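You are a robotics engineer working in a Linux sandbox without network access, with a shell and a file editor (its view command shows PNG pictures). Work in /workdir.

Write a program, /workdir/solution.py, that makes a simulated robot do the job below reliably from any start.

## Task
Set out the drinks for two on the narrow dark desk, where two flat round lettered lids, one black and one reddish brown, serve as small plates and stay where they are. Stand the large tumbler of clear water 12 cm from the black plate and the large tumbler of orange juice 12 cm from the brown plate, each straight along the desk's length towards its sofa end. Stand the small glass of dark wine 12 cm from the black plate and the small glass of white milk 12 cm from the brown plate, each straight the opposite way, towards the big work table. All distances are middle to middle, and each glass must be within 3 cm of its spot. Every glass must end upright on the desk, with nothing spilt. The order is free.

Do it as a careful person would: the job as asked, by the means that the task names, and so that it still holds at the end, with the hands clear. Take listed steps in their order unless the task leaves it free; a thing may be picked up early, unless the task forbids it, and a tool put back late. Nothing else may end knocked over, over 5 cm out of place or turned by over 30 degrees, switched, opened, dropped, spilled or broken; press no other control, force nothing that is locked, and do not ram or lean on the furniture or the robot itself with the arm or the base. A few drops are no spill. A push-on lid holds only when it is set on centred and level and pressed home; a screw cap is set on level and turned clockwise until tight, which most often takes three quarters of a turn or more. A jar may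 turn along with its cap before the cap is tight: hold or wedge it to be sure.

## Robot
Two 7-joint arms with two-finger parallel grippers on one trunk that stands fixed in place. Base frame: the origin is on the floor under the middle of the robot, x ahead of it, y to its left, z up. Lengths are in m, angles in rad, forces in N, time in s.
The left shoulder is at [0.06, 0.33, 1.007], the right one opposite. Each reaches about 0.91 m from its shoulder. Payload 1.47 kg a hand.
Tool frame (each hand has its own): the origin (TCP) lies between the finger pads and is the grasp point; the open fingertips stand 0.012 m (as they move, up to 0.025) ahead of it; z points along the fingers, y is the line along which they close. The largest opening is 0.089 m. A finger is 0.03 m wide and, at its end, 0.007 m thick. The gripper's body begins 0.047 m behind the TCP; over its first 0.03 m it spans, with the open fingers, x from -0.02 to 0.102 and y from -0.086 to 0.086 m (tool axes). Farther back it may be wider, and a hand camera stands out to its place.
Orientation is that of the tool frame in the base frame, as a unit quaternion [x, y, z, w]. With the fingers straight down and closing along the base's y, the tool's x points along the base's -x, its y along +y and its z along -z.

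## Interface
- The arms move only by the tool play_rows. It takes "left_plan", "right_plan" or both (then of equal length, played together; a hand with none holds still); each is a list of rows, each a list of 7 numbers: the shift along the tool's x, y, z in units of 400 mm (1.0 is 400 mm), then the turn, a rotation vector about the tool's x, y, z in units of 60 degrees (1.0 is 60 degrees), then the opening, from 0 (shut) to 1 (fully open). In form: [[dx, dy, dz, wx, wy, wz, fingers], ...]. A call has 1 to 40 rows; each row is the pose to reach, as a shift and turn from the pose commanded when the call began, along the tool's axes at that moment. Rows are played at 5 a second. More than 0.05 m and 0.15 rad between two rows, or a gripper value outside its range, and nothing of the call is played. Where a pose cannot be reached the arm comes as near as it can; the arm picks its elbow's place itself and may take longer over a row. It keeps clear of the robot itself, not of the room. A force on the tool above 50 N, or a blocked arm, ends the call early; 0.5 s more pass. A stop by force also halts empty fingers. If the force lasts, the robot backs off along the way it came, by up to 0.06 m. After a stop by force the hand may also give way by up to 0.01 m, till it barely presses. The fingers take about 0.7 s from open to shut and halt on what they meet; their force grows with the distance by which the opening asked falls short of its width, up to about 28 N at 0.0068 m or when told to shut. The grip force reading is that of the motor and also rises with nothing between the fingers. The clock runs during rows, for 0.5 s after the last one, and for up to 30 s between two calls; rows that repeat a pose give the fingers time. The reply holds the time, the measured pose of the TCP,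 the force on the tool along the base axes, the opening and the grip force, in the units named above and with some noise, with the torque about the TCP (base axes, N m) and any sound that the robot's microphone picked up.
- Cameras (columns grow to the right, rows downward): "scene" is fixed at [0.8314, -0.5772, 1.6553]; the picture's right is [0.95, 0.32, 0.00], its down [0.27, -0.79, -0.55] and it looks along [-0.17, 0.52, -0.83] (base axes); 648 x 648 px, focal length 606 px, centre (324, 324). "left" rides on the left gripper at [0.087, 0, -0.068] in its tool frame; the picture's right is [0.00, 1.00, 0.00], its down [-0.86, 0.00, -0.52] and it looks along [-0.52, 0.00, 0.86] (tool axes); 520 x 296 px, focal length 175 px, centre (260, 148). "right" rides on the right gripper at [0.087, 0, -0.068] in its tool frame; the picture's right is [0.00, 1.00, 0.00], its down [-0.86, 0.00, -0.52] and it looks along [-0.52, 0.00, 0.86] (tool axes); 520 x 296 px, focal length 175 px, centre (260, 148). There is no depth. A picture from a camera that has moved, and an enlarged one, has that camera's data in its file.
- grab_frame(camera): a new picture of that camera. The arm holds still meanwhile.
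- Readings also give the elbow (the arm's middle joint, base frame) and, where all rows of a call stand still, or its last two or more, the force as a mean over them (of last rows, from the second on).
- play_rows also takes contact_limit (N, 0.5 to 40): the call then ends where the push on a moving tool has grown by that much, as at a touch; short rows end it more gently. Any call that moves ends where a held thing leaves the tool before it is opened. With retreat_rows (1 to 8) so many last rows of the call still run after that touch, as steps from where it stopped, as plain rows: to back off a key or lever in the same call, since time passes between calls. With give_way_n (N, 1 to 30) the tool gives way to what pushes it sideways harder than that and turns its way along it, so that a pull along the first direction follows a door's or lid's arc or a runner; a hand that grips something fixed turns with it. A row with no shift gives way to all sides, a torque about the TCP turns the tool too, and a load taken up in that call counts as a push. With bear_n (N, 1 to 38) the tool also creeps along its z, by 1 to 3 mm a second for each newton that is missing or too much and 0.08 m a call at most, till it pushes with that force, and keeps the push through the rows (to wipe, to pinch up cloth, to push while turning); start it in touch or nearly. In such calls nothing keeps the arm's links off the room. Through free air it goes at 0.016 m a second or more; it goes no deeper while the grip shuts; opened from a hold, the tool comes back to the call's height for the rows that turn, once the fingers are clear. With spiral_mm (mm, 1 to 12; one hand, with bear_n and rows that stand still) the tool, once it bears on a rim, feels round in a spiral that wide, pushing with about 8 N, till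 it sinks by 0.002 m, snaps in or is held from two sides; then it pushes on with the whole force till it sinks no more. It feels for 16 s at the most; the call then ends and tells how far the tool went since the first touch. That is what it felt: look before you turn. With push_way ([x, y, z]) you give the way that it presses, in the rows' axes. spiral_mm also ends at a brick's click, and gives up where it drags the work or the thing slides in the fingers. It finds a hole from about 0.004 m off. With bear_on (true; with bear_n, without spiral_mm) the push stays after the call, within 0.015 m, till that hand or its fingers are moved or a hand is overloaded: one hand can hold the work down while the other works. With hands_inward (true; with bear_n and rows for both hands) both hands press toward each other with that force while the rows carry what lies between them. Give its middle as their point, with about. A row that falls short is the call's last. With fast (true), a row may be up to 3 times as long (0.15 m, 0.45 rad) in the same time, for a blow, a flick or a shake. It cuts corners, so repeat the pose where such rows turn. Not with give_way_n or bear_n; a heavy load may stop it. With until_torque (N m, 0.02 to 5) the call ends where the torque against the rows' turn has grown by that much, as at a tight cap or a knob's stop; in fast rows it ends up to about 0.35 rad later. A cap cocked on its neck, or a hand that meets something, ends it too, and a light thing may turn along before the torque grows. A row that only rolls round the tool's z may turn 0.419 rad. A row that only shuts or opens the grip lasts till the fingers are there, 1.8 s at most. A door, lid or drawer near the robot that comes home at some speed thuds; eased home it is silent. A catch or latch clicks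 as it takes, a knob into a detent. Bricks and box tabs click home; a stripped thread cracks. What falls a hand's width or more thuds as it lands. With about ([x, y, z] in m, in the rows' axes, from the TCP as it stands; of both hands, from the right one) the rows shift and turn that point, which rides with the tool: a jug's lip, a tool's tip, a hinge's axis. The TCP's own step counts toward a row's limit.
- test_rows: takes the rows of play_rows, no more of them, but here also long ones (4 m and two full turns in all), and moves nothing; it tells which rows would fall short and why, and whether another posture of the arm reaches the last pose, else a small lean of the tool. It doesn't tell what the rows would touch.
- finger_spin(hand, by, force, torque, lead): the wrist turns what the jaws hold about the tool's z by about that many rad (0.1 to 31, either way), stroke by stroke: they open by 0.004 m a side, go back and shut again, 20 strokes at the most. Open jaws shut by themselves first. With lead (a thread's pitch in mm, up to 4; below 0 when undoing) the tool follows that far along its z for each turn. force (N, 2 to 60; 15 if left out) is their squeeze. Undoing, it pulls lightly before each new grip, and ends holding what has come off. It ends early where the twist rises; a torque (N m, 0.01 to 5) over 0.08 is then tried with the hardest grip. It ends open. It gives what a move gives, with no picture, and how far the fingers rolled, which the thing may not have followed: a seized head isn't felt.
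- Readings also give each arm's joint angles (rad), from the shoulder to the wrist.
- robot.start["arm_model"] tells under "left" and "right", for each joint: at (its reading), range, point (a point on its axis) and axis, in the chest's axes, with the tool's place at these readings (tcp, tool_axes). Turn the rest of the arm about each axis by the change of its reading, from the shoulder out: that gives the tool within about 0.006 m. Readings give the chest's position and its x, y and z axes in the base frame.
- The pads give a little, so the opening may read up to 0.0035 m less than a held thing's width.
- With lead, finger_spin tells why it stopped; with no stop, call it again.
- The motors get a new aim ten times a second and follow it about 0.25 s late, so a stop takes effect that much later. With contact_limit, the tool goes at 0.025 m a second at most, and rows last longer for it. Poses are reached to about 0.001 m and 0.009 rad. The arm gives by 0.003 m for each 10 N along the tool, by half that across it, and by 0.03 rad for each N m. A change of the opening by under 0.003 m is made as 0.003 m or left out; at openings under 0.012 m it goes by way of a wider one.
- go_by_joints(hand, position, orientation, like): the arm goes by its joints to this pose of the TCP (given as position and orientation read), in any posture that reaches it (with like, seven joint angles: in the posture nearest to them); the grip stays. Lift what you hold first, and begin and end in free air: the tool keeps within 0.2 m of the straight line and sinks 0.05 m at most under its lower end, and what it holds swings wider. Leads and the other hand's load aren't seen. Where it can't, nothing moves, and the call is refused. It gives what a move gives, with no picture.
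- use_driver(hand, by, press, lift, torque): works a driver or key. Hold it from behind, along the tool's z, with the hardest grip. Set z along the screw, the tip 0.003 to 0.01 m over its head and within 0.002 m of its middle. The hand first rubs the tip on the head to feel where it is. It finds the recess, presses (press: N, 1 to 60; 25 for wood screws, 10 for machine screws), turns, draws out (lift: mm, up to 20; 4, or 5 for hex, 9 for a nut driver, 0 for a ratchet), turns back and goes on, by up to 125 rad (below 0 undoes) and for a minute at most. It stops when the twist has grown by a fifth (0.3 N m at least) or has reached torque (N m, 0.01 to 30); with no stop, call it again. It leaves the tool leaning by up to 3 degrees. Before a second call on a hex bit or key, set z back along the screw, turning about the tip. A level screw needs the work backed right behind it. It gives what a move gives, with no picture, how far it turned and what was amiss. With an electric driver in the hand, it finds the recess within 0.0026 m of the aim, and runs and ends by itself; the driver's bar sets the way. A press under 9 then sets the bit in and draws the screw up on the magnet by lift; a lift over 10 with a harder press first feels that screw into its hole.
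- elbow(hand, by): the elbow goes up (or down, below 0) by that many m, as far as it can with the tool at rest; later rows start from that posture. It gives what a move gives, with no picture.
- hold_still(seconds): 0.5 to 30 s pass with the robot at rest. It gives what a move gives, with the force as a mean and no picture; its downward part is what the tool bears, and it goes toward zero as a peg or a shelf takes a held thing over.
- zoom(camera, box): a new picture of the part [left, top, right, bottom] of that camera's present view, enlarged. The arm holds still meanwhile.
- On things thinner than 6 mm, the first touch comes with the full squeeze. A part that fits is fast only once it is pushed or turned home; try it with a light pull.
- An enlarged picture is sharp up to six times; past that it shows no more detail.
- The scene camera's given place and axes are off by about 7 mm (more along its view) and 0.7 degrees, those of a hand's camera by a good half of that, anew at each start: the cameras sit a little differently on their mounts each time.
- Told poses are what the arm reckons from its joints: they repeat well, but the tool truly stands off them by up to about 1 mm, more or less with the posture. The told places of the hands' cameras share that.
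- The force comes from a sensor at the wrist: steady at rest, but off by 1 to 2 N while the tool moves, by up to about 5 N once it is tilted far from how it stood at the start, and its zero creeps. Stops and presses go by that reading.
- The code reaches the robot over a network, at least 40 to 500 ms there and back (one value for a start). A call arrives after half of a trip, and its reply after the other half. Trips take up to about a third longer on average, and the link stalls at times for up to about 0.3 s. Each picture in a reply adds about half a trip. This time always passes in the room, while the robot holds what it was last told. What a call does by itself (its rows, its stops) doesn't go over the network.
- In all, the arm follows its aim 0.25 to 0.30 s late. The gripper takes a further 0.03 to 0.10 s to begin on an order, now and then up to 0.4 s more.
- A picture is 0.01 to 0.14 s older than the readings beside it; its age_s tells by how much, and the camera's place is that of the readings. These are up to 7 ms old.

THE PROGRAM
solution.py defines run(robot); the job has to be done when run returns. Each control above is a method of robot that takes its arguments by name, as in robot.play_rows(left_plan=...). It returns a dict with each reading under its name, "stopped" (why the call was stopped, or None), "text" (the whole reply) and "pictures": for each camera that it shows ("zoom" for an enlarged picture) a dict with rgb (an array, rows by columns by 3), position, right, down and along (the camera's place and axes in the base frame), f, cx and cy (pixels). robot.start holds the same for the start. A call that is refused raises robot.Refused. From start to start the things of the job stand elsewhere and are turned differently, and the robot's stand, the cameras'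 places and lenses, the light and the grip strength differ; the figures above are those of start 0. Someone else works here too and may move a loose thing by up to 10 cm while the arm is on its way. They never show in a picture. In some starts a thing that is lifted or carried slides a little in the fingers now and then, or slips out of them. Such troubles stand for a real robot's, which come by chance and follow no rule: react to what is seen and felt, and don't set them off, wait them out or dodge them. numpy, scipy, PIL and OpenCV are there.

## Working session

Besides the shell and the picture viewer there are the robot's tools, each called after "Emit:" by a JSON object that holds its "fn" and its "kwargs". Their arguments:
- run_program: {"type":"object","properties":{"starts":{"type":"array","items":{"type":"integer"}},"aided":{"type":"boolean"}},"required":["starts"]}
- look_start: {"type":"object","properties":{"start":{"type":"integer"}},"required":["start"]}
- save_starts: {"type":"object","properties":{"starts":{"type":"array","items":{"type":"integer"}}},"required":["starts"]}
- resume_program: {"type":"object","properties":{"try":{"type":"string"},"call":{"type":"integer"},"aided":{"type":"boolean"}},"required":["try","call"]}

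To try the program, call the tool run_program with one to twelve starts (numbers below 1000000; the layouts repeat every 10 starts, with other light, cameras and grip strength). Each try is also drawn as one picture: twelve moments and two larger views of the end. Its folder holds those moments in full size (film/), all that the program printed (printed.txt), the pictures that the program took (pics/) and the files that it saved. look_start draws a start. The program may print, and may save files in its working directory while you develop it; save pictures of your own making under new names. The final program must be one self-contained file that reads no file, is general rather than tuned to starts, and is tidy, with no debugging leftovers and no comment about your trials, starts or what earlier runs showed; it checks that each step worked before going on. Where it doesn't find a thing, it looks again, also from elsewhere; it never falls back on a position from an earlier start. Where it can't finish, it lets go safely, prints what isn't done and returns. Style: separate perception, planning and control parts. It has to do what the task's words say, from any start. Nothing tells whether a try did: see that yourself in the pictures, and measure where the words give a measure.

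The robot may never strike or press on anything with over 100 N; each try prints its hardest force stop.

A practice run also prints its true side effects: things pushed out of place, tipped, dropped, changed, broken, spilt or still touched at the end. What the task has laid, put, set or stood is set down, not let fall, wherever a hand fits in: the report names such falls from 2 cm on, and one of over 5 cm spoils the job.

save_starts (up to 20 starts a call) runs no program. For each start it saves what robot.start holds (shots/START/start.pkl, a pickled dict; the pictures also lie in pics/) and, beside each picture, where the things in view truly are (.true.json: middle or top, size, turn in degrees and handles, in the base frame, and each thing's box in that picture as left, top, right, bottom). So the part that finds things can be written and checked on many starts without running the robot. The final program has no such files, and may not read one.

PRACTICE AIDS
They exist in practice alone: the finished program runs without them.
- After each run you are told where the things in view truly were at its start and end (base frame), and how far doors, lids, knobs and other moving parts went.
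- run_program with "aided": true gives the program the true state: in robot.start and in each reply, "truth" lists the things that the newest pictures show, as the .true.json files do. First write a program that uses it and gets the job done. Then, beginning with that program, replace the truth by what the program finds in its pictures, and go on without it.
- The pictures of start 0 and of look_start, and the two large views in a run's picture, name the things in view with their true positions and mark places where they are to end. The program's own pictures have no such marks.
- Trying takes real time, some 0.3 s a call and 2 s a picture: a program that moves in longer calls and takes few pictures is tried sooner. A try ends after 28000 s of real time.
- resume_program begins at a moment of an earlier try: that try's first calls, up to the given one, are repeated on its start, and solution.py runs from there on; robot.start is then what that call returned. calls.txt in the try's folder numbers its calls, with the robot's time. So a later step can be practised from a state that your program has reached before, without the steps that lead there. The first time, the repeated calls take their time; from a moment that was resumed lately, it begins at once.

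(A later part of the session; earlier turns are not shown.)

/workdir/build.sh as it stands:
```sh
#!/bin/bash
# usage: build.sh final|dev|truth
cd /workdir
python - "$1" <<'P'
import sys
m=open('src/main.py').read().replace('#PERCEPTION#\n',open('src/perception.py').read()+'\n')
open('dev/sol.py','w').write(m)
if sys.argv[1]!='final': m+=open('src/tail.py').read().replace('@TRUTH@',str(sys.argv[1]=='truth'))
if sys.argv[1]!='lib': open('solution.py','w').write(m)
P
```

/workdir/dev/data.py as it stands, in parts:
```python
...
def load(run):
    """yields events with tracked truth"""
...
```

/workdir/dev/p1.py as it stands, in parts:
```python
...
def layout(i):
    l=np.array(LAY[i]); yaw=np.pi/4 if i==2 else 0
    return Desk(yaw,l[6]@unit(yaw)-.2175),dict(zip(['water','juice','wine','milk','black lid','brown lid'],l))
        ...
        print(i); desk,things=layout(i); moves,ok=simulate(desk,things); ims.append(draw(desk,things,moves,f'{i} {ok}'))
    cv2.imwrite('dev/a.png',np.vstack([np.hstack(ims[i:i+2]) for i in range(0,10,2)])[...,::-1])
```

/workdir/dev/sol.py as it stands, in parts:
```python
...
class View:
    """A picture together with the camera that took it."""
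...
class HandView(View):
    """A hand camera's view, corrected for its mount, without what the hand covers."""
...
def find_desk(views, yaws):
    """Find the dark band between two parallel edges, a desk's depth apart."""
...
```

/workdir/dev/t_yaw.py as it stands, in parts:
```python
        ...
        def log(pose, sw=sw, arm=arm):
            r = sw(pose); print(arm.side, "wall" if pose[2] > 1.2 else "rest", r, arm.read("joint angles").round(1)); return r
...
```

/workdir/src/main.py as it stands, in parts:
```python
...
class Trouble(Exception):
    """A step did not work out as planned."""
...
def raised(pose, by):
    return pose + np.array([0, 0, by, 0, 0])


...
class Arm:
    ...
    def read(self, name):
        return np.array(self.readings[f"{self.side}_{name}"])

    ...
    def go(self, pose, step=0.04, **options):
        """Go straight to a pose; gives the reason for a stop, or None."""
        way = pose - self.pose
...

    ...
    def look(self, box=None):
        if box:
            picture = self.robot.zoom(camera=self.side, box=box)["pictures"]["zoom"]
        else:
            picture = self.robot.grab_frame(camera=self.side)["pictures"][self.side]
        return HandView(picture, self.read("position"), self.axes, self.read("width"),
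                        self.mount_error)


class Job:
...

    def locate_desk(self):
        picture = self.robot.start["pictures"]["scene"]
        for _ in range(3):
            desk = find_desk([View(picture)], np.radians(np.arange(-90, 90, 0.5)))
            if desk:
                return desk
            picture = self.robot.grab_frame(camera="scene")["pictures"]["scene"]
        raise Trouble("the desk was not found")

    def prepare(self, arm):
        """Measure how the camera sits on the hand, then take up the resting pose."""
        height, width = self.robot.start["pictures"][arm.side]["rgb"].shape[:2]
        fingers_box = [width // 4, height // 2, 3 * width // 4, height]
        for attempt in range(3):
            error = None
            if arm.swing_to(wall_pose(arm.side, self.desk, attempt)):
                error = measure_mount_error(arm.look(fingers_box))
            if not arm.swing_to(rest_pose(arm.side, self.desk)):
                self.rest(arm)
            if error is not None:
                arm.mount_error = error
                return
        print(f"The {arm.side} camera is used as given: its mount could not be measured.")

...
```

Emit:
{"fn": "save_starts", "kwargs": {"starts": [60,61,62,63,64,65,66,67,68,69,70,71,72,73,74,75,76,77,78,79]}}

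```text
shots/60: start.pkl, pics/000_scene.true.json, pics/000_right.true.json, pics/000_left.true.json
shots/61: start.pkl, pics/000_scene.true.json, pics/000_right.true.json, pics/000_left.true.json
shots/62: start.pkl, pics/000_scene.true.json, pics/000_right.true.json, pics/000_left.true.json
shots/63: start.pkl, pics/000_scene.true.json, pics/000_right.true.json, pics/000_left.true.json
shots/64: start.pkl, pics/000_scene.true.json, pics/000_right.true.json, pics/000_left.true.json
shots/65: start.pkl, pics/000_scene.true.json, pics/000_right.true.json, pics/000_left.true.json
shots/66: start.pkl, pics/000_scene.true.json, pics/000_right.true.json, pics/000_left.true.json
shots/67: start.pkl, pics/000_scene.true.json, pics/000_right.true.json, pics/000_left.true.json
shots/68: start.pkl, pics/000_scene.true.json, pics/000_right.true.json, pics/000_left.true.json
shots/69: start.pkl, pics/000_scene.true.json, pics/000_right.true.json, pics/000_left.true.json
shots/70: start.pkl, pics/000_scene.true.json, pics/000_right.true.json, pics/000_left.true.json
shots/71: start.pkl, pics/000_scene.true.json, pics/000_right.true.json, pics/000_left.true.json
shots/72: start.pkl, pics/000_scene.true.json, pics/000_right.true.json, pics/000_left.true.json
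shots/73: start.pkl, pics/000_scene.true.json, pics/000_right.true.json, pics/000_left.true.json
shots/74: start.pkl, pics/000_scene.true.json, pics/000_right.true.json, pics/000_left.true.json
shots/75: start.pkl, pics/000_scene.true.json, pics/000_right.true.json, pics/000_left.true.json
shots/76: start.pkl, pics/000_scene.true.json, pics/000_right.true.json, pics/000_left.true.json
shots/77: start.pkl, pics/000_scene.true.json, pics/000_right.true.json, pics/000_left.true.json
shots/78: start.pkl, pics/000_scene.true.json, pics/000_right.true.json, pics/000_left.true.json
shots/79: start.pkl, pics/000_scene.true.json, pics/000_right.true.json, pics/000_left.true.json
```

Emit:
{"fn": "save_starts", "kwargs": {"starts": [80,81,82,83,84,85,86,87,88,89,90,91,92,93,94,95,96,97,98,99]}}

```text
shots/80: start.pkl, pics/000_scene.true.json, pics/000_right.true.json, pics/000_left.true.json
shots/81: start.pkl, pics/000_scene.true.json, pics/000_right.true.json, pics/000_left.true.json
shots/82: start.pkl, pics/000_scene.true.json, pics/000_right.true.json, pics/000_left.true.json
shots/83: start.pkl, pics/000_scene.true.json, pics/000_right.true.json, pics/000_left.true.json
shots/84: start.pkl, pics/000_scene.true.json, pics/000_right.true.json, pics/000_left.true.json
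shots/85: start.pkl, pics/000_scene.true.json, pics/000_right.true.json, pics/000_left.true.json
shots/86: start.pkl, pics/000_scene.true.json, pics/000_right.true.json, pics/000_left.true.json
shots/87: start.pkl, pics/000_scene.true.json, pics/000_right.true.json, pics/000_left.true.json
shots/88: start.pkl, pics/000_scene.true.json, pics/000_right.true.json, pics/000_left.true.json
shots/89: start.pkl, pics/000_scene.true.json, pics/000_right.true.json, pics/000_left.true.json
shots/90: start.pkl, pics/000_scene.true.json, pics/000_right.true.json, pics/000_left.true.json
shots/91: start.pkl, pics/000_scene.true.json, pics/000_right.true.json, pics/000_left.true.json
shots/92: start.pkl, pics/000_scene.true.json, pics/000_right.true.json, pics/000_left.true.json
shots/93: start.pkl, pics/000_scene.true.json, pics/000_right.true.json, pics/000_left.true.json
shots/94: start.pkl, pics/000_scene.true.json, pics/000_right.true.json, pics/000_left.true.json
shots/95: start.pkl, pics/000_scene.true.json, pics/000_right.true.json, pics/000_left.true.json
shots/96: start.pkl, pics/000_scene.true.json, pics/000_right.true.json, pics/000_left.true.json
shots/97: start.pkl, pics/000_scene.true.json, pics/000_right.true.json, pics/000_left.true.json
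shots/98: start.pkl, pics/000_scene.true.json, pics/000_right.true.json, pics/000_left.true.json
shots/99: start.pkl, pics/000_scene.true.json, pics/000_right.true.json, pics/000_left.true.json
```

```bash
cd /workdir && cat > dev/d5.py <<'E'
import sys; sys.path.insert(0,'dev')
from data import *
from p1 import layout
R=[]
for s in range(100):
    d=pickle.load(open('shots/%d/start.pkl'%s,'rb')); v=View(d['pictures']['scene'])
    k=find_desk([v],np.radians(np.arange(-90,90,.5))); t=layout(s%10)[0]
    R.append([s,np.degrees(k.yaw-t.yaw),1e3*(k.front-t.front)] if k else [s,99,999])
R=np.array(R); print(np.abs(R[:,1:]).max(0),R[:,1:].mean(0),R[:,1:].std(0)); print(R[(np.abs(R[:,1])>2)|(np.abs(R[:,2])>20)])
ims=[]
for s in list(range(60,80)):
    d=pickle.load(open('shots/%d/start.pkl'%s,'rb')); im=cv2.resize(np.array(d['pictures']['scene']['rgb']),(300,300),interpolation=cv2.INTER_AREA); cv2.putText(im,str(s),(3,18),0,.6,(255,255,0),2); ims.append(im)
Image.fromarray(np.vstack([np.hstack(ims[i:i+5]) for i in range(0,20,5)])).save('dev/a.png')
E
python dev/d5.py
```

```text
[ 1.5 31.5] [-0.05        1.24658018] [ 0.50744458 11.38844805]
[[  2.           0.5         27.76580182]
 [ 11.           0.5         23.5       ]
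 [ 47.           0.5        -28.5       ]
 [ 48.          -1.5         31.5       ]
 [ 59.           0.5        -24.5       ]
 [ 65.           0.          23.5       ]
 [ 75.           0.5        -24.5       ]]
```

View /workdir/dev/a.png

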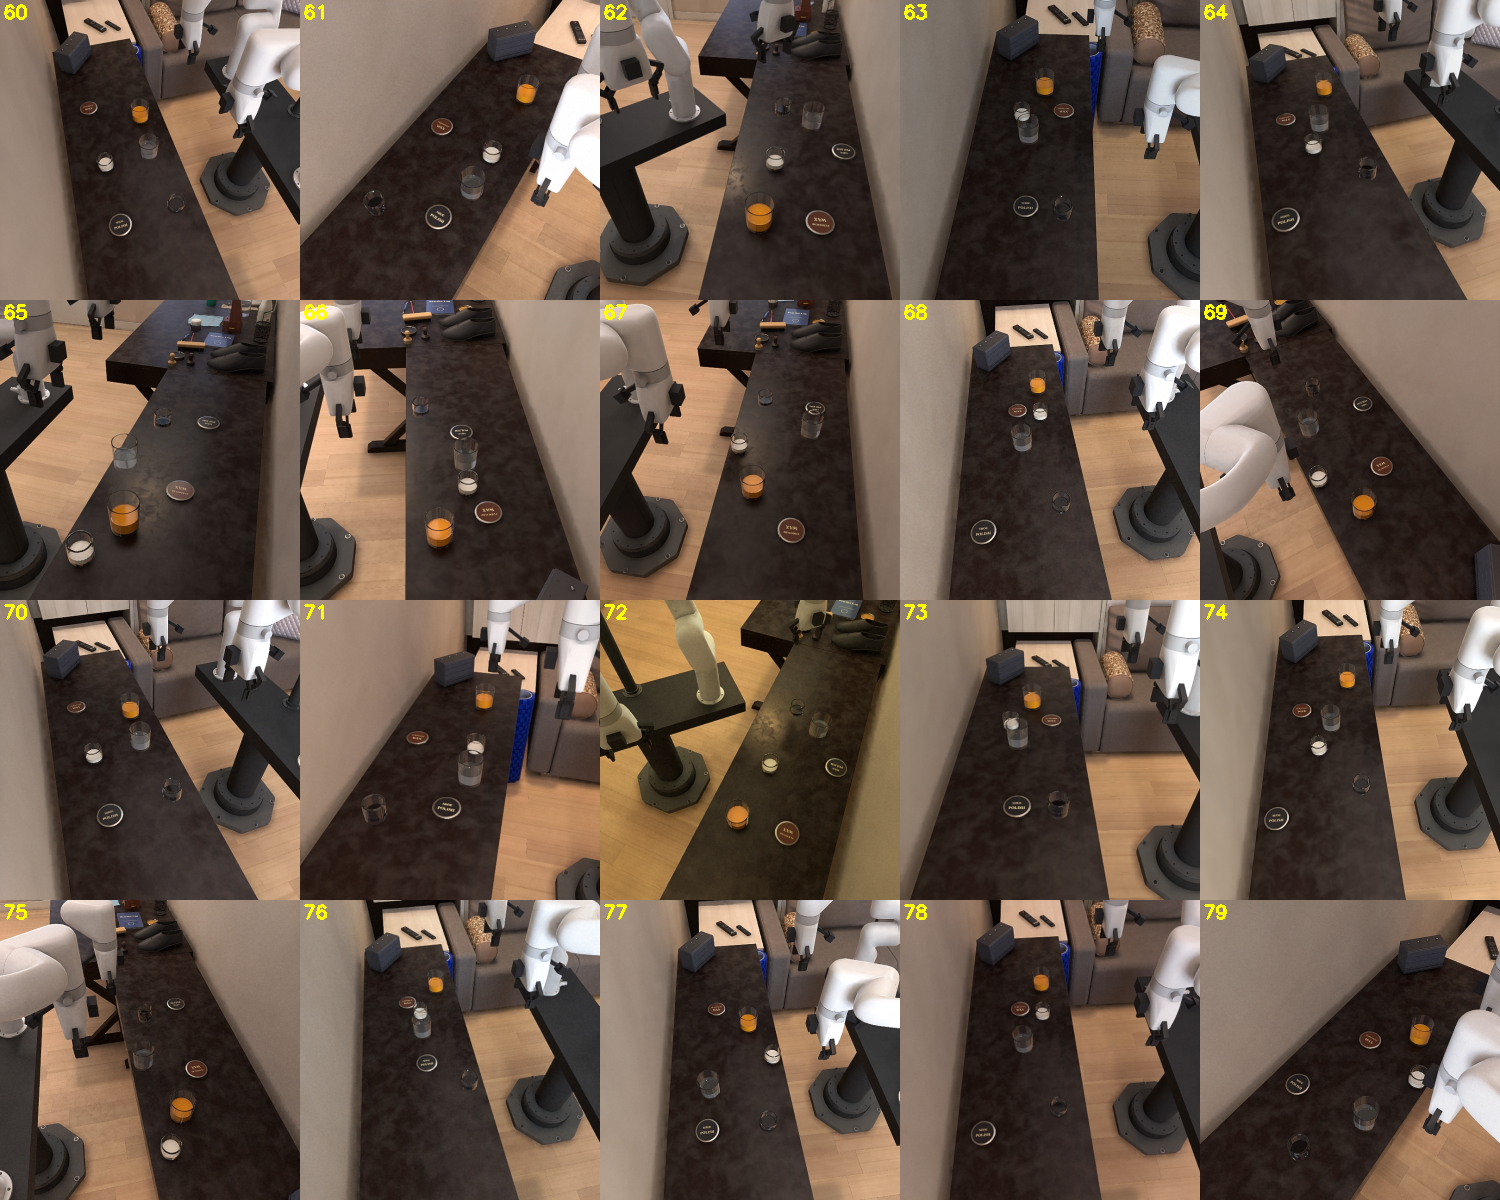

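```bash
cd /workdir && python - <<'E'
m=open('src/main.py').read()
def block(a,b,new):
    global m
    i=m.index(a); j=m.index(b,i); m=m[:i]+new+m[j:]
block("    def locate_desk(","    def prepare(",'''    def locate_desk(self):
        """Find the desk in the scene picture, or else with the help of the raised hands."""
        views = [View(self.robot.start["pictures"]["scene"])]
        for _ in range(3):
            desk = find_desk(views, np.radians(np.arange(-90, 90, 0.5)))
            if desk:
                return desk
            for arm in self.arms.values():
                arm.go(raised(arm.pose, 0.08))
            views = [arm.look() for arm in self.arms.values()]
            views.append(View(self.robot.grab_frame(camera="scene")["pictures"]["scene"]))
        raise Trouble("the desk was not found")

''')
open('src/main.py','w').write(m)
E
./build.sh lib; cat > dev/d6.py <<'E'
import sys; sys.path.insert(0,'dev')
from data import *
from p1 import layout
np.set_printoptions(precision=2,suppress=True,linewidth=200)
R=[];Lt=[]
for s in range(100):
    d=pickle.load(open('shots/%d/start.pkl'%s,'rb'))
    V=[HandView(d['pictures'][c],np.array(d[c+'_position']),Rotation.from_quat(d[c+'_orientation']).as_matrix(),.089,np.zeros(6)) for c in('left','right')]
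    if s<30:
        k=find_desk(V+[View(d['pictures']['scene'])],np.radians(np.arange(-90,90,.5))); t=layout(s%10)[0]
        R.append([s,np.degrees(k.yaw-t.yaw),1e3*(k.front-t.front)] if k else [s,99,999])
    c=np.array([v.rgb[:150].reshape(-1,3).mean(0) for v in V]); n=[np.median(np.abs(cv2.Laplacian(v.grey,cv2.CV_32F))[:100]) for v in V]
    sh=[np.percentile(np.abs(cv2.Laplacian(v.grey,cv2.CV_32F)),99.7) for v in V]
    Lt.append([s,c.mean(),np.log(c[:,0]/c[:,2]).mean(),np.log(c[:,0]/c[:,1]).mean(),max(n),min(sh)])
R=np.array(R); print(np.abs(R[:,1:]).max(0)); print(R[(np.abs(R[:,1])>2)|(np.abs(R[:,2])>20)])
Lt=np.array(Lt)
for j,nm in enumerate(['bright','r/b','r/g','noise','sharp'],1):
    o=Lt[Lt[:,j].argsort()]; print(nm,[(int(a),round(float(b),2)) for a,b in o[[0,1,2,3,50,-4,-3,-2,-1]][:,[0,j]]])
E
python dev/d6.py
```

```text
[ 99. 999.]
[[  0.  99. 999.]
 [  1.  99. 999.]
 [  3.  99. 999.]
 [ 13.  99. 999.]
 [ 29.  99. 999.]]
bright [(57, 69.04), (82, 71.69), (91, 71.92), (72, 72.96), (12, 82.51), (7, 94.59), (88, 94.71), (49, 95.81), (76, 100.2)]
r/b [(86, 0.3), (88, 0.34), (63, 0.37), (47, 0.38), (5, 0.44), (44, 0.51), (92, 0.52), (96, 0.53), (61, 0.53)]
r/g [(86, 0.18), (88, 0.19), (63, 0.21), (47, 0.21), (46, 0.26), (94, 0.29), (58, 0.3), (92, 0.3), (61, 0.33)]
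noise [(35, 2.0), (96, 2.0), (27, 3.0), (15, 3.0), (2, 4.0), (80, 6.0), (81, 6.0), (76, 6.0), (60, 7.0)]
sharp [(57, 29.0), (99, 30.0), (84, 31.0), (88, 32.0), (23, 68.0), (69, 152.0), (32, 161.0), (2, 179.0), (19, 188.0)]
```

```bash
cd /workdir && cat build.sh && wc -l src/* && cat src/main.py
```

```text
#!/bin/bash
# usage: build.sh final|dev|truth
cd /workdir
python - "$1" <<'P'
import sys
m=open('src/main.py').read().replace('#PERCEPTION#\n',open('src/perception.py').read()+'\n')
open('dev/sol.py','w').write(m)
if sys.argv[1]!='final': m+=open('src/tail.py').read().replace('@TRUTH@',str(sys.argv[1]=='truth'))
if sys.argv[1]!='lib': open('solution.py','w').write(m)
P
  672 src/main.py
  277 src/perception.py
   65 src/tail.py
 1014 total
"""Set out the drinks for two beside the two lids on the narrow desk.

The program repeats one cycle until every glass is seen on its spot: survey
the desk with the hand cameras, plan the next move, and carry that glass low
over the desk, round the other things.  Every step is checked; after a
surprise the glass is set down and the cycle begins anew.

A pose is (x, y, z, tilt, heading) in the base frame: the fingers lean by
`tilt` from straight down towards `heading`, with the hand camera on top.
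"""
from collections import Counter, namedtuple
from functools import lru_cache
from itertools import count, product

import cv2
import numpy as np
from scipy import ndimage, sparse
from scipy.optimize import least_squares
from scipy.sparse.csgraph import dijkstra
from scipy.spatial.transform import Rotation

# --------------------------------------------------------------------------
# The job, the things and the hand (m, N)
# --------------------------------------------------------------------------

DESK_TOP = 0.74
DESK_DEPTH = 0.45
WALL_GAP = 0.01

# rim: radius of the rim's middle; face, level: radius and height of the drink or the label
Shape = namedtuple("Shape", "radius height rim face level weight")
TUMBLER = Shape(0.040, 0.092, 0.0384, 0.0355, 0.045, 3.8)
SMALL_GLASS = Shape(0.031, 0.058, 0.029, 0.0265, 0.026, 1.8)
LID = Shape(0.041, 0.008, 0.0388, 0.034, 0.008, None)

SHAPES = {"black lid": LID, "brown lid": LID, "juice": TUMBLER,
          "milk": SMALL_GLASS, "water": TUMBLER, "wine": SMALL_GLASS}

# Each drink's lid, and its distance from that lid towards the work table.
SETTING = {"water": ("black lid", -0.12), "wine": ("black lid", 0.12),
           "juice": ("brown lid", -0.12), "milk": ("brown lid", 0.12)}
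ON_SPOT = 0.015  # a glass farther off is moved, if it can be stood any better
NEAR_SPOT = 0.025  # a glass farther off does not count as placed

SHOULDERS = {"left": np.array([0.06, 0.33, 1.007]),
             "right": np.array([0.06, -0.33, 1.007])}
FULL_OPENING = 0.089


class Trouble(Exception):
    """A step did not work out as planned."""


def unit(angle):
    """The level unit vector, or vectors, at this angle."""
    return np.stack([np.cos(angle), np.sin(angle)], axis=-1)


def bearing(vector):
    return np.arctan2(vector[..., 1], vector[..., 0])


def length(vector):
    return np.linalg.norm(vector, axis=-1)


def tool_axes(tilt, heading):
    """The tool's x, y and z as the columns of a rotation matrix."""
    x = np.array([*np.cos(tilt) * unit(heading), np.sin(tilt)])
    z = np.array([*np.sin(tilt) * unit(heading), -np.cos(tilt)])
    return np.column_stack([x, np.cross(z, x), z])


def finger_boxes(opening):
    """Boxes round both fingers, as x, y and z ranges in the tool frame."""
    pad = opening / 2
    one = [((-0.015, 0.015), (pad, pad + 0.010), (-0.015, 0.013)),
           ((-0.016, 0.016), (pad, pad + 0.020), (-0.035, -0.015)),
           ((-0.020, 0.020), (0.02, pad + 0.030), (-0.050, -0.035))]
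    return one + [(x, (-y[1], -y[0]), z) for x, y, z in one]


HAND_BOXES = finger_boxes(FULL_OPENING) + [
    ((-0.020, 0.020), (-0.086, 0.086), (-0.085, -0.047)),  # knuckles
    ((-0.038, 0.038), (-0.056, 0.056), (-0.150, -0.075)),  # body
    ((-0.060, -0.030), (-0.020, 0.020), (-0.130, -0.080)),  # connector
    ((0.070, 0.104), (-0.018, 0.018), (-0.095, -0.047)),  # camera
    ((-0.042, 0.042), (-0.042, 0.042), (-0.290, -0.150)),  # wrist
    ((-0.118, 0.000), (-0.060, 0.060), (-0.290, -0.208)),  # wrist housing
]


def corners(box):
    return np.array(list(product(*box)))


class Desk:
    """The desk seen from the robot: `across` points from its front edge to the
    wall, `along` to the left, which is towards the work table."""

    def __init__(self, yaw, front):
        self.yaw, self.front = yaw, front
        self.across, self.along = unit(yaw), unit(yaw + np.pi / 2)

    def point(self, depth, offset):
        return (np.multiply.outer(self.front + depth, self.across)
                + np.multiply.outer(offset, self.along))

    def grid(self, depths, offsets):
        return self.point(*np.meshgrid(depths, offsets, indexing="ij"))

    def depth(self, place):
        return place @ self.across - self.front

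    def offset(self, place):
        return place @ self.along


# --------------------------------------------------------------------------
# Perception
# --------------------------------------------------------------------------
#PERCEPTION#

# --------------------------------------------------------------------------
# Planning
# --------------------------------------------------------------------------

TILTS = np.radians([-10, 0, 15, 25, 35, 45, 55])
EASY_TILT = np.radians(15)
SWINGS = np.radians(np.arange(-48, 49, 12))  # heading, counted from straight out of the shoulder
PATH_CELL = 0.01
TURN_LENGTH = 0.15  # m of path that a turn of one radian counts as
MISS_COST = 60.0  # m of path that a miss of one metre counts as
UNDONE_COST = 1000.0
LEAST_GAP = 0.006
FOLDED, STRETCHED = 0.25, 0.647  # the wrist's least and greatest distance from the shoulder
HOVER_HEIGHT = 0.885
OUTLINE_CELL, OUTLINE_HALF = 0.002, 0.4

# path: the poses of the hand along the way, were the glass standing on the desk
Move = namedtuple("Move", "cost name side tilt path")


def spots_for(things, desk):
    """Where each drink has to stand."""
    return {name: things[lid] + shift * desk.along for name, (lid, shift) in SETTING.items()}


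def misplaced(things, desk, tolerance):
    return [name for name, spot in spots_for(things, desk).items()
            if length(things[name] - spot) > tolerance]


def rest_pose(side, desk):
    heading = desk.yaw + np.radians(10 if side == "left" else -10)
    return np.array([*SHOULDERS[side][:2] + 0.40 * unit(heading), 1.12, np.radians(30), heading])


def wall_pose(side, desk, attempt):
    """A pose in which the camera sees the fingertips against the light wall."""
    shoulder = SHOULDERS[side][:2]
    out = np.clip(DESK_DEPTH - desk.depth(shoulder) - 0.33, 0.42, 0.72)
    return np.array([*shoulder + out * desk.across, 1.30 + 0.04 * attempt,
                     np.radians(105 + 5 * attempt), desk.yaw])


def survey_poses(desk, attempt):
    """For each hand, the poses from which its camera overlooks the nearer part of the
    desk.  Each further attempt looks from other places."""
    shift = (0.0, 0.08, -0.08)[attempt % 3]
    poses = {side: [] for side in SHOULDERS}
    for index, offset in enumerate(np.array([-0.36, -0.12, 0.12, 0.36]) + shift):
        for depth in (0.11, 0.33) if index % 2 == 0 else (0.33, 0.11):
            aim = desk.point(depth, offset)
            side = min(SHOULDERS, key=lambda s: length(aim - SHOULDERS[s][:2]))
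            ray = aim - SHOULDERS[side][:2]
            tilt = np.radians(np.interp(length(ray), (0.45, 0.90), (20, 46)))
            out = length(ray) - 0.27 * np.tan(tilt - np.radians(21)) - 0.03
            place = SHOULDERS[side][:2] + np.clip(out, 0.36, 0.78) * unit(bearing(ray))
            poses[side].append(np.array([*place, 0.96, tilt, bearing(ray)]))
    return poses


def grip_height(shape, tilt):
    """The lowest TCP height that keeps the palm and the knuckles off the rim, and the
    fingertips off lids."""
    depth = min((0.042 - shape.radius * np.sin(abs(tilt))) / np.cos(tilt), 0.033)
    return DESK_TOP + max(shape.height - depth, 0.034)


def wrist_distance(side, places, height, tilt, headings):
    """How far the wrist is from the shoulder when the TCP is at these places."""
    flat = places - SHOULDERS[side][:2]
    rise = height - SHOULDERS[side][2]
    ahead = (flat * unit(headings)).sum(-1) * np.sin(tilt) - rise * np.cos(tilt)
    aside = np.sqrt(np.maximum(length(flat) ** 2 + rise ** 2 - ahead ** 2, 0))
    return np.hypot(ahead - 0.247, aside - 0.076)


@lru_cache(maxsize=None)
def outline(shape, tilt, obstacle):
    """A map, ahead and to the left of the TCP, of the distance to the glass and to
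    those parts of the open hand that hang low enough to meet this obstacle."""
    points = np.vstack([
        np.array(list(product(*(np.linspace(a, b, int((b - a) / 0.004) + 2) for a, b in box))))
        for box in HAND_BOXES]) @ tool_axes(tilt, 0.0).T
    low = points[grip_height(shape, tilt) + points[:, 2] < DESK_TOP + obstacle.height + 0.012]
    size = int(2 * OUTLINE_HALF / OUTLINE_CELL) + 1
    cells = np.moveaxis(np.indices((size, size)), 0, -1) * OUTLINE_CELL - OUTLINE_HALF
    free = length(cells) > shape.radius
    free[tuple(np.rint((low[:, :2] + OUTLINE_HALF) / OUTLINE_CELL).astype(int).T)] = False
    return ndimage.distance_transform_edt(free) * OUTLINE_CELL


def gap_to(name, tilt, places, headings, obstacle, where):
    """The gap between the hand with its glass at these places and another thing."""
    ray = where - places
    local = length(ray)[..., None] * unit(bearing(ray) - headings)
    distances = outline(SHAPES[name], tilt, obstacle)
    index = np.clip(np.rint((local + OUTLINE_HALF) / OUTLINE_CELL), 0, len(distances) - 1)
    return distances[tuple(np.moveaxis(index.astype(int), -1, 0))] - obstacle.radius


class Planner:
    """Chooses which glass to move next, with which hand and along which path."""

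    def __init__(self, desk, things, failures):
        self.desk, self.things, self.failures = desk, things, failures
        self.spots = spots_for(things, desk)
        used = [desk.offset(place) for place in (*things.values(), *self.spots.values())]
        self.stretch = min(*used, -0.40), max(*used, 0.40)
        self.solved = {}

    def next_move(self):
        """The first move of the cheapest plan, or None if no move betters anything.
        It may lead to a free place in between, where glasses are in each other's way
        or no hand reaches both ends."""
        todo = frozenset(misplaced(self.things, self.desk, ON_SPOT))
        best, least = None, self.cost_to_leave(self.things)
        for name, park in product(SETTING, (False, True)):
            move = self.route(name, self.things, park) if todo and (park or name in todo) else None
            if move:
                rest = todo | {name} if park else todo - {name}
                total = move.cost + self.cost_to_finish(after(move, self.things), rest)
                if total < least:
                    best, least = move, total
        return best

    def cost_to_leave(self, things):
        """The cost of leaving all glasses where they stand."""
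        misses = [length(things[name] - spot) for name, spot in self.spots.items()]
        return sum(MISS_COST * miss if miss < NEAR_SPOT else UNDONE_COST for miss in misses)

    def cost_to_finish(self, things, todo):
        """The cost of the best order of taking these glasses straight to their spots."""
        key = todo, tuple(np.ravel(list(things.values())).round(3))
        if key not in self.solved:
            moves = filter(None, (self.route(name, things, park=False) for name in todo))
            totals = [move.cost + self.cost_to_finish(after(move, things), todo - {move.name})
                      for move in moves]
            self.solved[key] = min([self.cost_to_leave(things), *totals])
        return self.solved[key]

    def route(self, name, things, park):
        """The cheapest move of one glass to its spot, or to a free place near it."""
        spot = self.spots[name]
        depths = lattice(self.desk.depth(spot), 0.03, DESK_DEPTH - 0.03)
        offsets = lattice(self.desk.offset(spot), self.stretch[0] - 0.02, self.stretch[1] + 0.02)
        places = self.desk.grid(depths, offsets)
        miss = length(places - spot)
        if park:
            others = [p for n, p in (*things.items(), *self.spots.items()) if n != name]
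            free = np.min([length(places - p) for p in others], axis=0) > 0.14
            ending = np.where(free & (length(places - things[name]) > 0.05), 3 * miss, np.inf)
        else:
            ending = np.where(miss < NEAR_SPOT - 0.004, MISS_COST * miss, np.inf)
        ends = np.isfinite(ending)
        if not ends.any():
            return None

        grips = []
        for side, tilt in product(SHOULDERS, TILTS):
            base = 0.15 + 0.5 * abs(tilt - EASY_TILT) + self.failures[name, side, tilt]
            pick = 0.15 * self.risk(name, things, side, tilt, things[name])
            put = ending[ends, None] + 0.15 * self.risk(name, things, side, tilt, places[ends])
            grips.append((base + pick.min() + put.min(), base + pick, side, tilt))
        best, least = None, np.inf
        for bound, pick, side, tilt in sorted(grips, key=lambda grip: grip[0]):
            if bound >= least:
                break
            risk = self.risk(name, things, side, tilt, places)
            cost, nodes = cheapest_path(risk, length(places - things[name]).argmin(), pick,
                                        ending[..., None] + 0.15 * risk)
            if cost < least:
                track = np.vstack([things[name], places[nodes[0], nodes[1]]])
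                headings = bearing(track - SHOULDERS[side][:2]) + SWINGS[[nodes[2][0], *nodes[2]]]
                height = grip_height(SHAPES[name], tilt)
                path = np.array([[*p, height, tilt, h] for p, h in zip(track, headings)])
                best = Move(cost - ending[nodes[0][-1], nodes[1][-1]], name, side, tilt, path)
                least = cost
        return best

    def risk(self, name, things, side, tilt, places):
        """The cost of a metre of path at each place and swing; infinite where the hand
        could not stand the glass down there and open."""
        shape, desk = SHAPES[name], self.desk
        places = places[..., None, :]
        headings = bearing(places - SHOULDERS[side][:2]) + SWINGS
        gap = self.gap_to_bounds(tilt, places, headings)
        cost = 1 + 2 * SWINGS ** 2 + 300 * np.maximum(shape.radius + 0.03 - desk.depth(places), 0)
        for other, where in things.items():
            if SHAPES[other] is LID:
                room = length(places - where) - shape.radius - LID.radius
                cost = cost + 30 * np.clip(1 - room / 0.015, 0, 1)
            elif other != name:
                gap = np.minimum(gap, gap_to(name, tilt, places, headings, SHAPES[other], where))
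        cost = cost + 20 * np.clip(1 - gap / 0.035, 0, 1) ** 2
        wrist = np.array([wrist_distance(side, places, height, tilt, headings)
                          for height in (grip_height(shape, tilt), HOVER_HEIGHT)])
        ease = np.minimum((STRETCHED - wrist) / 0.015, (wrist - FOLDED) / 0.04).min(axis=0)
< truncated lines 336-343 >
...les = np.linspace(-np.pi, np.pi, 73)
        extents = (unit(angles) @ hull.T).max(axis=1)
        bounds = ((0.0, DESK_DEPTH + WALL_GAP - desk.depth(places)),
                  (np.pi / 2, self.stretch[1] + 0.12 - desk.offset(places)),
                  (-np.pi / 2, desk.offset(places) - self.stretch[0] + 0.12))
        return np.min([room - np.interp(desk.yaw + way - headings, angles, extents, period=2 * np.pi)
                       for way, room in bounds], axis=0)


def after(move, things):
    return {**things, move.name: move.path[-1, :2]}


def lattice(through, low, high):
    """Values from low to high, one path cell apart and in step with `through`."""
    first = through + np.ceil((low - through) / PATH_CELL) * PATH_CELL
    return np.arange(first, high, PATH_CELL)


def cheapest_path(risk, first_cell, start_costs, end_costs):
    """Search the grid of places and swings; gives the cost and the path's indices."""
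    number = np.arange(risk.size).reshape(risk.shape)
    source = risk.size
    starts = number.reshape(-1, len(SWINGS))[first_cell]
    edges = [(np.full(len(starts), source), starts, start_costs)]
    scale = np.array([PATH_CELL, PATH_CELL, TURN_LENGTH * (SWINGS[1] - SWINGS[0])])
    for step in ((0, 0, 1), (1, 0, 0), (0, 1, 0), (1, 1, 0), (1, -1, 0)):
        here = tuple(slice(max(-s, 0), n - max(s, 0)) for s, n in zip(step, risk.shape))
        there = tuple(slice(max(s, 0), n - max(-s, 0)) for s, n in zip(step, risk.shape))
        weights = (risk[here] + risk[there]) / 2 * length(step * scale)
        edges.append((number[here].ravel(), number[there].ravel(), weights.ravel()))
    tails, heads, weights = map(np.concatenate, zip(*edges))
    usable = np.isfinite(weights)
    graph = sparse.csr_matrix((weights[usable], (tails[usable], heads[usable])), (source + 1,) * 2)
    costs, previous = dijkstra(graph, directed=False, indices=source, return_predecessors=True)
    totals = costs[:source] + end_costs.ravel()
    chain = [totals.argmin()]
    if not np.isfinite(totals[chain[0]]):
        return np.inf, None
    while previous[chain[-1]] != source:
        chain.append(previous[chain[-1]])
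    return totals[chain[0]], np.unravel_index(chain[::-1], risk.shape)


def carry_legs(path):
    """Smooth a path and cut it into short legs of poses, each eased in and out."""
    steps = length(np.diff(path, axis=0) * (1, 1, 0, 0, TURN_LENGTH))
    marks = np.concatenate([[0], np.cumsum(steps + 1e-9)])
    fine = np.linspace(0, marks[-1], int(marks[-1] / 0.002) + 2)
    dense = np.column_stack([np.interp(fine, marks, column) for column in path.T])
    smooth = ndimage.gaussian_filter1d(dense, 4, axis=0, mode="nearest")
    smooth[0], smooth[-1] = path[0], path[-1]
    legs = int(marks[-1] / 0.08) + 1
    ease = (1 - np.cos(np.linspace(0, np.pi, 8)[1:])) / 2
    return [smooth[np.rint((leg + ease) / legs * (len(fine) - 1)).astype(int)]
            for leg in range(legs)]


# --------------------------------------------------------------------------
# Control
# --------------------------------------------------------------------------

CARRY_LIFT = 0.018
SET_DOWN_DEPTH = 0.004  # how far below its gripping height the hand feels for the desk
LOW_ELBOW = 1.24
MOST_CYCLES = 20


def raised(pose, by):
    return pose + np.array([0, 0, by, 0, 0])


def at_height(pose, height):
    return raised(pose, height - pose[2])


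class Arm:
    """One arm with its gripper and camera."""

    def __init__(self, robot, side):
        self.robot, self.side = robot, side
        self.readings = robot.start
        self.fingers = 1.0
        self.mount_error = np.zeros(6)

    def read(self, name):
        return np.array(self.readings[f"{self.side}_{name}"])

    @property
    def axes(self):
        return Rotation.from_quat(self.read("orientation")).as_matrix()

    @property
    def pose(self):
        x, y, z = self.axes.T
        return np.array([*self.read("position"), np.arctan2(x[2], -z[2]), np.arctan2(y[0], -y[1])])

    def rows(self, poses):
        axes, here = self.axes, self.read("position")
        rows = []
        for pose in poses:
            shift = axes.T @ (pose[:3] - here)
            turn = Rotation.from_matrix(axes.T @ tool_axes(*pose[3:])).as_rotvec()
            rows.append([*map(float, shift / 0.4), *map(float, turn / (np.pi / 3)), self.fingers])
        return rows

    def play(self, rows, **options):
        """Play the rows; gives the reason for a stop, or None."""
        self.readings = self.robot.play_rows(**{f"{self.side}_plan": rows}, **options)
        return self.readings["stopped"]

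    def go(self, pose, step=0.04, **options):
        """Go straight to a pose; gives the reason for a stop, or None."""
        way = pose - self.pose
        steps = int(max(length(way[:3]) / step, length(way[3:]) / 0.12)) + 1
        return self.play(self.rows(np.linspace(self.pose, pose, min(steps, 40) + 1)[1:]), **options)

    def reach(self, pose, **options):
        """Go straight to a pose and make sure of having got there."""
        self.confirm(pose, self.go(pose, **options))

    def is_at(self, pose):
        miss = self.pose - pose
        return length(miss[:3]) < 0.008 and length(miss[3:]) < 0.06

    def confirm(self, pose, stopped=None):
        if stopped or not self.is_at(pose):
            raise Trouble(f"the {self.side} hand fell short ({stopped or 'out of reach'})")

    def check_reach(self, poses):
        """Make sure, without moving, that the arm can follow these poses."""
        reply = self.robot.test_rows(**{f"{self.side}_plan": self.rows(poses)})
        if "every row is in reach" not in reply["text"]:
            raise Trouble(f"the way is out of the {self.side} hand's reach")

    def swing_to(self, pose):
        """Go by the joints to a pose, with the elbow up and the wrist untwisted; tells
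        whether the arm got there."""
        turn = pose[4] * (-1 if self.side == "left" else 1)
        try:
            self.readings = self.robot.go_by_joints(
                hand=self.side, position=pose[:3].tolist(),
                orientation=Rotation.from_matrix(tool_axes(*pose[3:])).as_quat().tolist(),
                like=[float(turn), -0.3, 0.0, 2.2, 0.0, 0.6, 0.0])
        except self.robot.Refused:
            return False
        return self.is_at(pose)

    def set_fingers(self, *openings):
        self.fingers = openings[-1]
        self.play([[0.0] * 6 + [float(opening)] for opening in openings])

    def load(self):
        """The downward force on the tool at rest."""
        self.readings = self.robot.hold_still(seconds=0.5)
        return -self.read("mean force")[2]

    def look(self, box=None):
        if box:
            picture = self.robot.zoom(camera=self.side, box=box)["pictures"]["zoom"]
        else:
            picture = self.robot.grab_frame(camera=self.side)["pictures"][self.side]
        return HandView(picture, self.read("position"), self.axes, self.read("width"),
                        self.mount_error)


class Job:
    """Runs the cycles of looking, planning and carrying."""

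    def __init__(self, robot):
        self.robot = robot
        self.arms = {side: Arm(robot, side) for side in SHOULDERS}
        self.desk = None
        self.todo = list(SETTING)
        self.failures = Counter()
        self.sightings = []

    def serve(self):
        self.desk = self.locate_desk()
        for side in sorted(self.arms, key=lambda side: -self.desk.depth(SHOULDERS[side][:2])):
            self.prepare(self.arms[side])
        for cycle in count():
            things = self.survey()
            self.todo = misplaced(things, self.desk, NEAR_SPOT)
            move = Planner(self.desk, things, self.failures).next_move()
            if move is None or cycle == MOST_CYCLES:
                break
            arm = self.arms[move.side]
            try:
                self.transfer(arm, move, things)
            except (Trouble, self.robot.Refused) as trouble:
                print(f"Looking again after trouble with the {move.name}: {trouble}")
                self.failures[move.name, move.side, move.tilt] += 0.3
            self.withdraw(arm)
        if self.todo:
            raise Trouble("too many attempts" if move else "no free way within reach")

    def locate_desk(self):
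        """Find the desk in the scene picture, or else with the help of the raised hands."""
        views = [View(self.robot.start["pictures"]["scene"])]
        for _ in range(3):
            desk = find_desk(views, np.radians(np.arange(-90, 90, 0.5)))
            if desk:
                return desk
            for arm in self.arms.values():
                arm.go(raised(arm.pose, 0.08))
            views = [arm.look() for arm in self.arms.values()]
            views.append(View(self.robot.grab_frame(camera="scene")["pictures"]["scene"]))
        raise Trouble("the desk was not found")

    def prepare(self, arm):
        """Measure how the camera sits on the hand, then take up the resting pose."""
        height, width = self.robot.start["pictures"][arm.side]["rgb"].shape[:2]
        fingers_box = [width // 4, height // 2, 3 * width // 4, height]
        for attempt in range(3):
            error = None
            if arm.swing_to(wall_pose(arm.side, self.desk, attempt)):
                error = measure_mount_error(arm.look(fingers_box))
            if not arm.swing_to(rest_pose(arm.side, self.desk)):
                self.rest(arm)
            if error is not None:
                arm.mount_error = error
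                return
        print(f"The {arm.side} camera is used as given: its mount could not be measured.")

    def survey(self):
        """Look over the whole desk, from other places if need be, and find all things."""
        for attempt in range(4):
            views = []
            for side, poses in survey_poses(self.desk, attempt).items():
                arm = self.arms[side]
                for pose in poses:
                    arm.go(pose)
                    views.append(arm.look())
                self.rest(arm)
            self.desk = find_desk(views, self.desk.yaw + np.radians(np.arange(-3, 3, 0.25))) or self.desk
            things = find_things(views, self.desk)
            missing = [name for name in SHAPES if name not in things]
            if not missing:
                return things
        raise Trouble("not found: " + ", ".join(missing))

    def transfer(self, arm, move, things):
        """Take one glass and carry it along its path; it is set down whatever happens."""
        shape = SHAPES[move.name]
        grip = self.approach(arm, move)
        empty = arm.load()
        try:
            arm.set_fingers(0.0, 0.0)
            self.check_width(arm, shape)
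        except Trouble:
            arm.set_fingers(1.0, 1.0)
            raise
        try:
            arm.reach(raised(grip, CARRY_LIFT), step=0.005)
            self.check_hold(arm, shape, empty)
            for leg in carry_legs(np.vstack([grip, move.path[1:]])):
                self.check_way(arm, things, move.name, leg[-1, :2])
                poses = raised(leg, CARRY_LIFT)
                arm.check_reach([*poses, raised(leg[-1], -SET_DOWN_DEPTH)])
                arm.confirm(poses[-1], arm.play(arm.rows(poses)))
                self.check_hold(arm, shape, empty)
        finally:
            self.set_down(arm, shape, grip[2], empty)

    def approach(self, arm, move):
        """Bring the open fingers down round the glass; gives the pose for gripping.
        If a finger meets the rim, try again a little to either side."""
        grip = move.path[0].copy()
        arm.reach(at_height(grip, HOVER_HEIGHT))
        samples = np.linspace(0, len(move.path) - 1, 12).astype(int)
        arm.check_reach([*move.path[samples], at_height(move.path[-1], HOVER_HEIGHT)])
        for aside in (0.0, 0.004, -0.004):
            place = self.sight(arm, move.name, move.path[0, :2], 0.012)
            grip[:2] = place + aside * unit(grip[4] + np.pi / 2)
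            arm.reach(at_height(grip, DESK_TOP + TUMBLER.height + 0.03), step=0.01)
            if not arm.go(grip, step=0.004, contact_limit=4.0):
                arm.confirm(grip)
                self.sight(arm, move.name, place, 0.008)
                return grip
            arm.reach(at_height(grip, HOVER_HEIGHT), step=0.012)
        raise Trouble("the fingers touch something on their way down")

    @staticmethod
    def sight(arm, name, expected, slack):
        place = locate(arm.look(), name, expected, slack)
        if place is None:
            raise Trouble("it is no longer where it was seen")
        return place

    @staticmethod
    def check_width(arm, shape):
        if abs(arm.read("width") - 2 * shape.radius) > 0.006:
            raise Trouble("it is not squarely between the fingers")

    def check_hold(self, arm, shape, empty):
        weight = arm.load() - empty
        self.check_width(arm, shape)
        if weight < 0.5 * shape.weight:
            raise Trouble("the hand does not bear its weight")

    def check_way(self, arm, things, name, ahead):
        """Break off if something unknown shows ahead, unless a survey has already
        followed up a sighting at that place."""
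        place = find_stranger(arm.look(), self.desk, things, name, ahead)
        if place is not None and all(length(place - old) > 0.02 for old in self.sightings):
            self.sightings.append(place)
            raise Trouble("something may have been moved into its way")

    @staticmethod
    def set_down(arm, shape, height, empty):
        """Lower the glass until the desk bears it, then let go.  Fingers that have lost
        the glass stay shut until they are clear of it."""
        floor = at_height(arm.pose, height - SET_DOWN_DEPTH)
        for _ in range(3):
            if arm.load() < empty or arm.read("width") < shape.radius:
                break
            if arm.go(floor, step=0.0015, contact_limit=shape.weight + 1.0):
                arm.go(raised(arm.pose, -0.0015))
        if arm.read("width") >= shape.radius:
            arm.set_fingers(min(arm.read("width") / FULL_OPENING + 0.05, 1.0), 1.0, 1.0)

    def withdraw(self, arm):
        """Rise straight up, clear of the glasses, and open the hand."""
        if arm.pose[2] < HOVER_HEIGHT - 0.005:
            arm.reach(at_height(arm.pose, HOVER_HEIGHT + 0.01), step=0.012)
        arm.fingers = 1.0
        self.rest(arm)

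    def rest(self, arm):
        """Take the hand back from the desk, and lift an elbow that has drifted aside."""
        pose = rest_pose(arm.side, self.desk)
        arm.go(pose)
        if arm.read("elbow")[2] < LOW_ELBOW:
            arm.swing_to(pose)


def run(robot):
    job = Job(robot)
    try:
        job.serve()
    except (Trouble, robot.Refused) as trouble:
        print(f"Not done: {', '.join(job.todo) or 'the last check'} ({trouble}).")
    else:
        print("All four drinks stand on their spots.")
```

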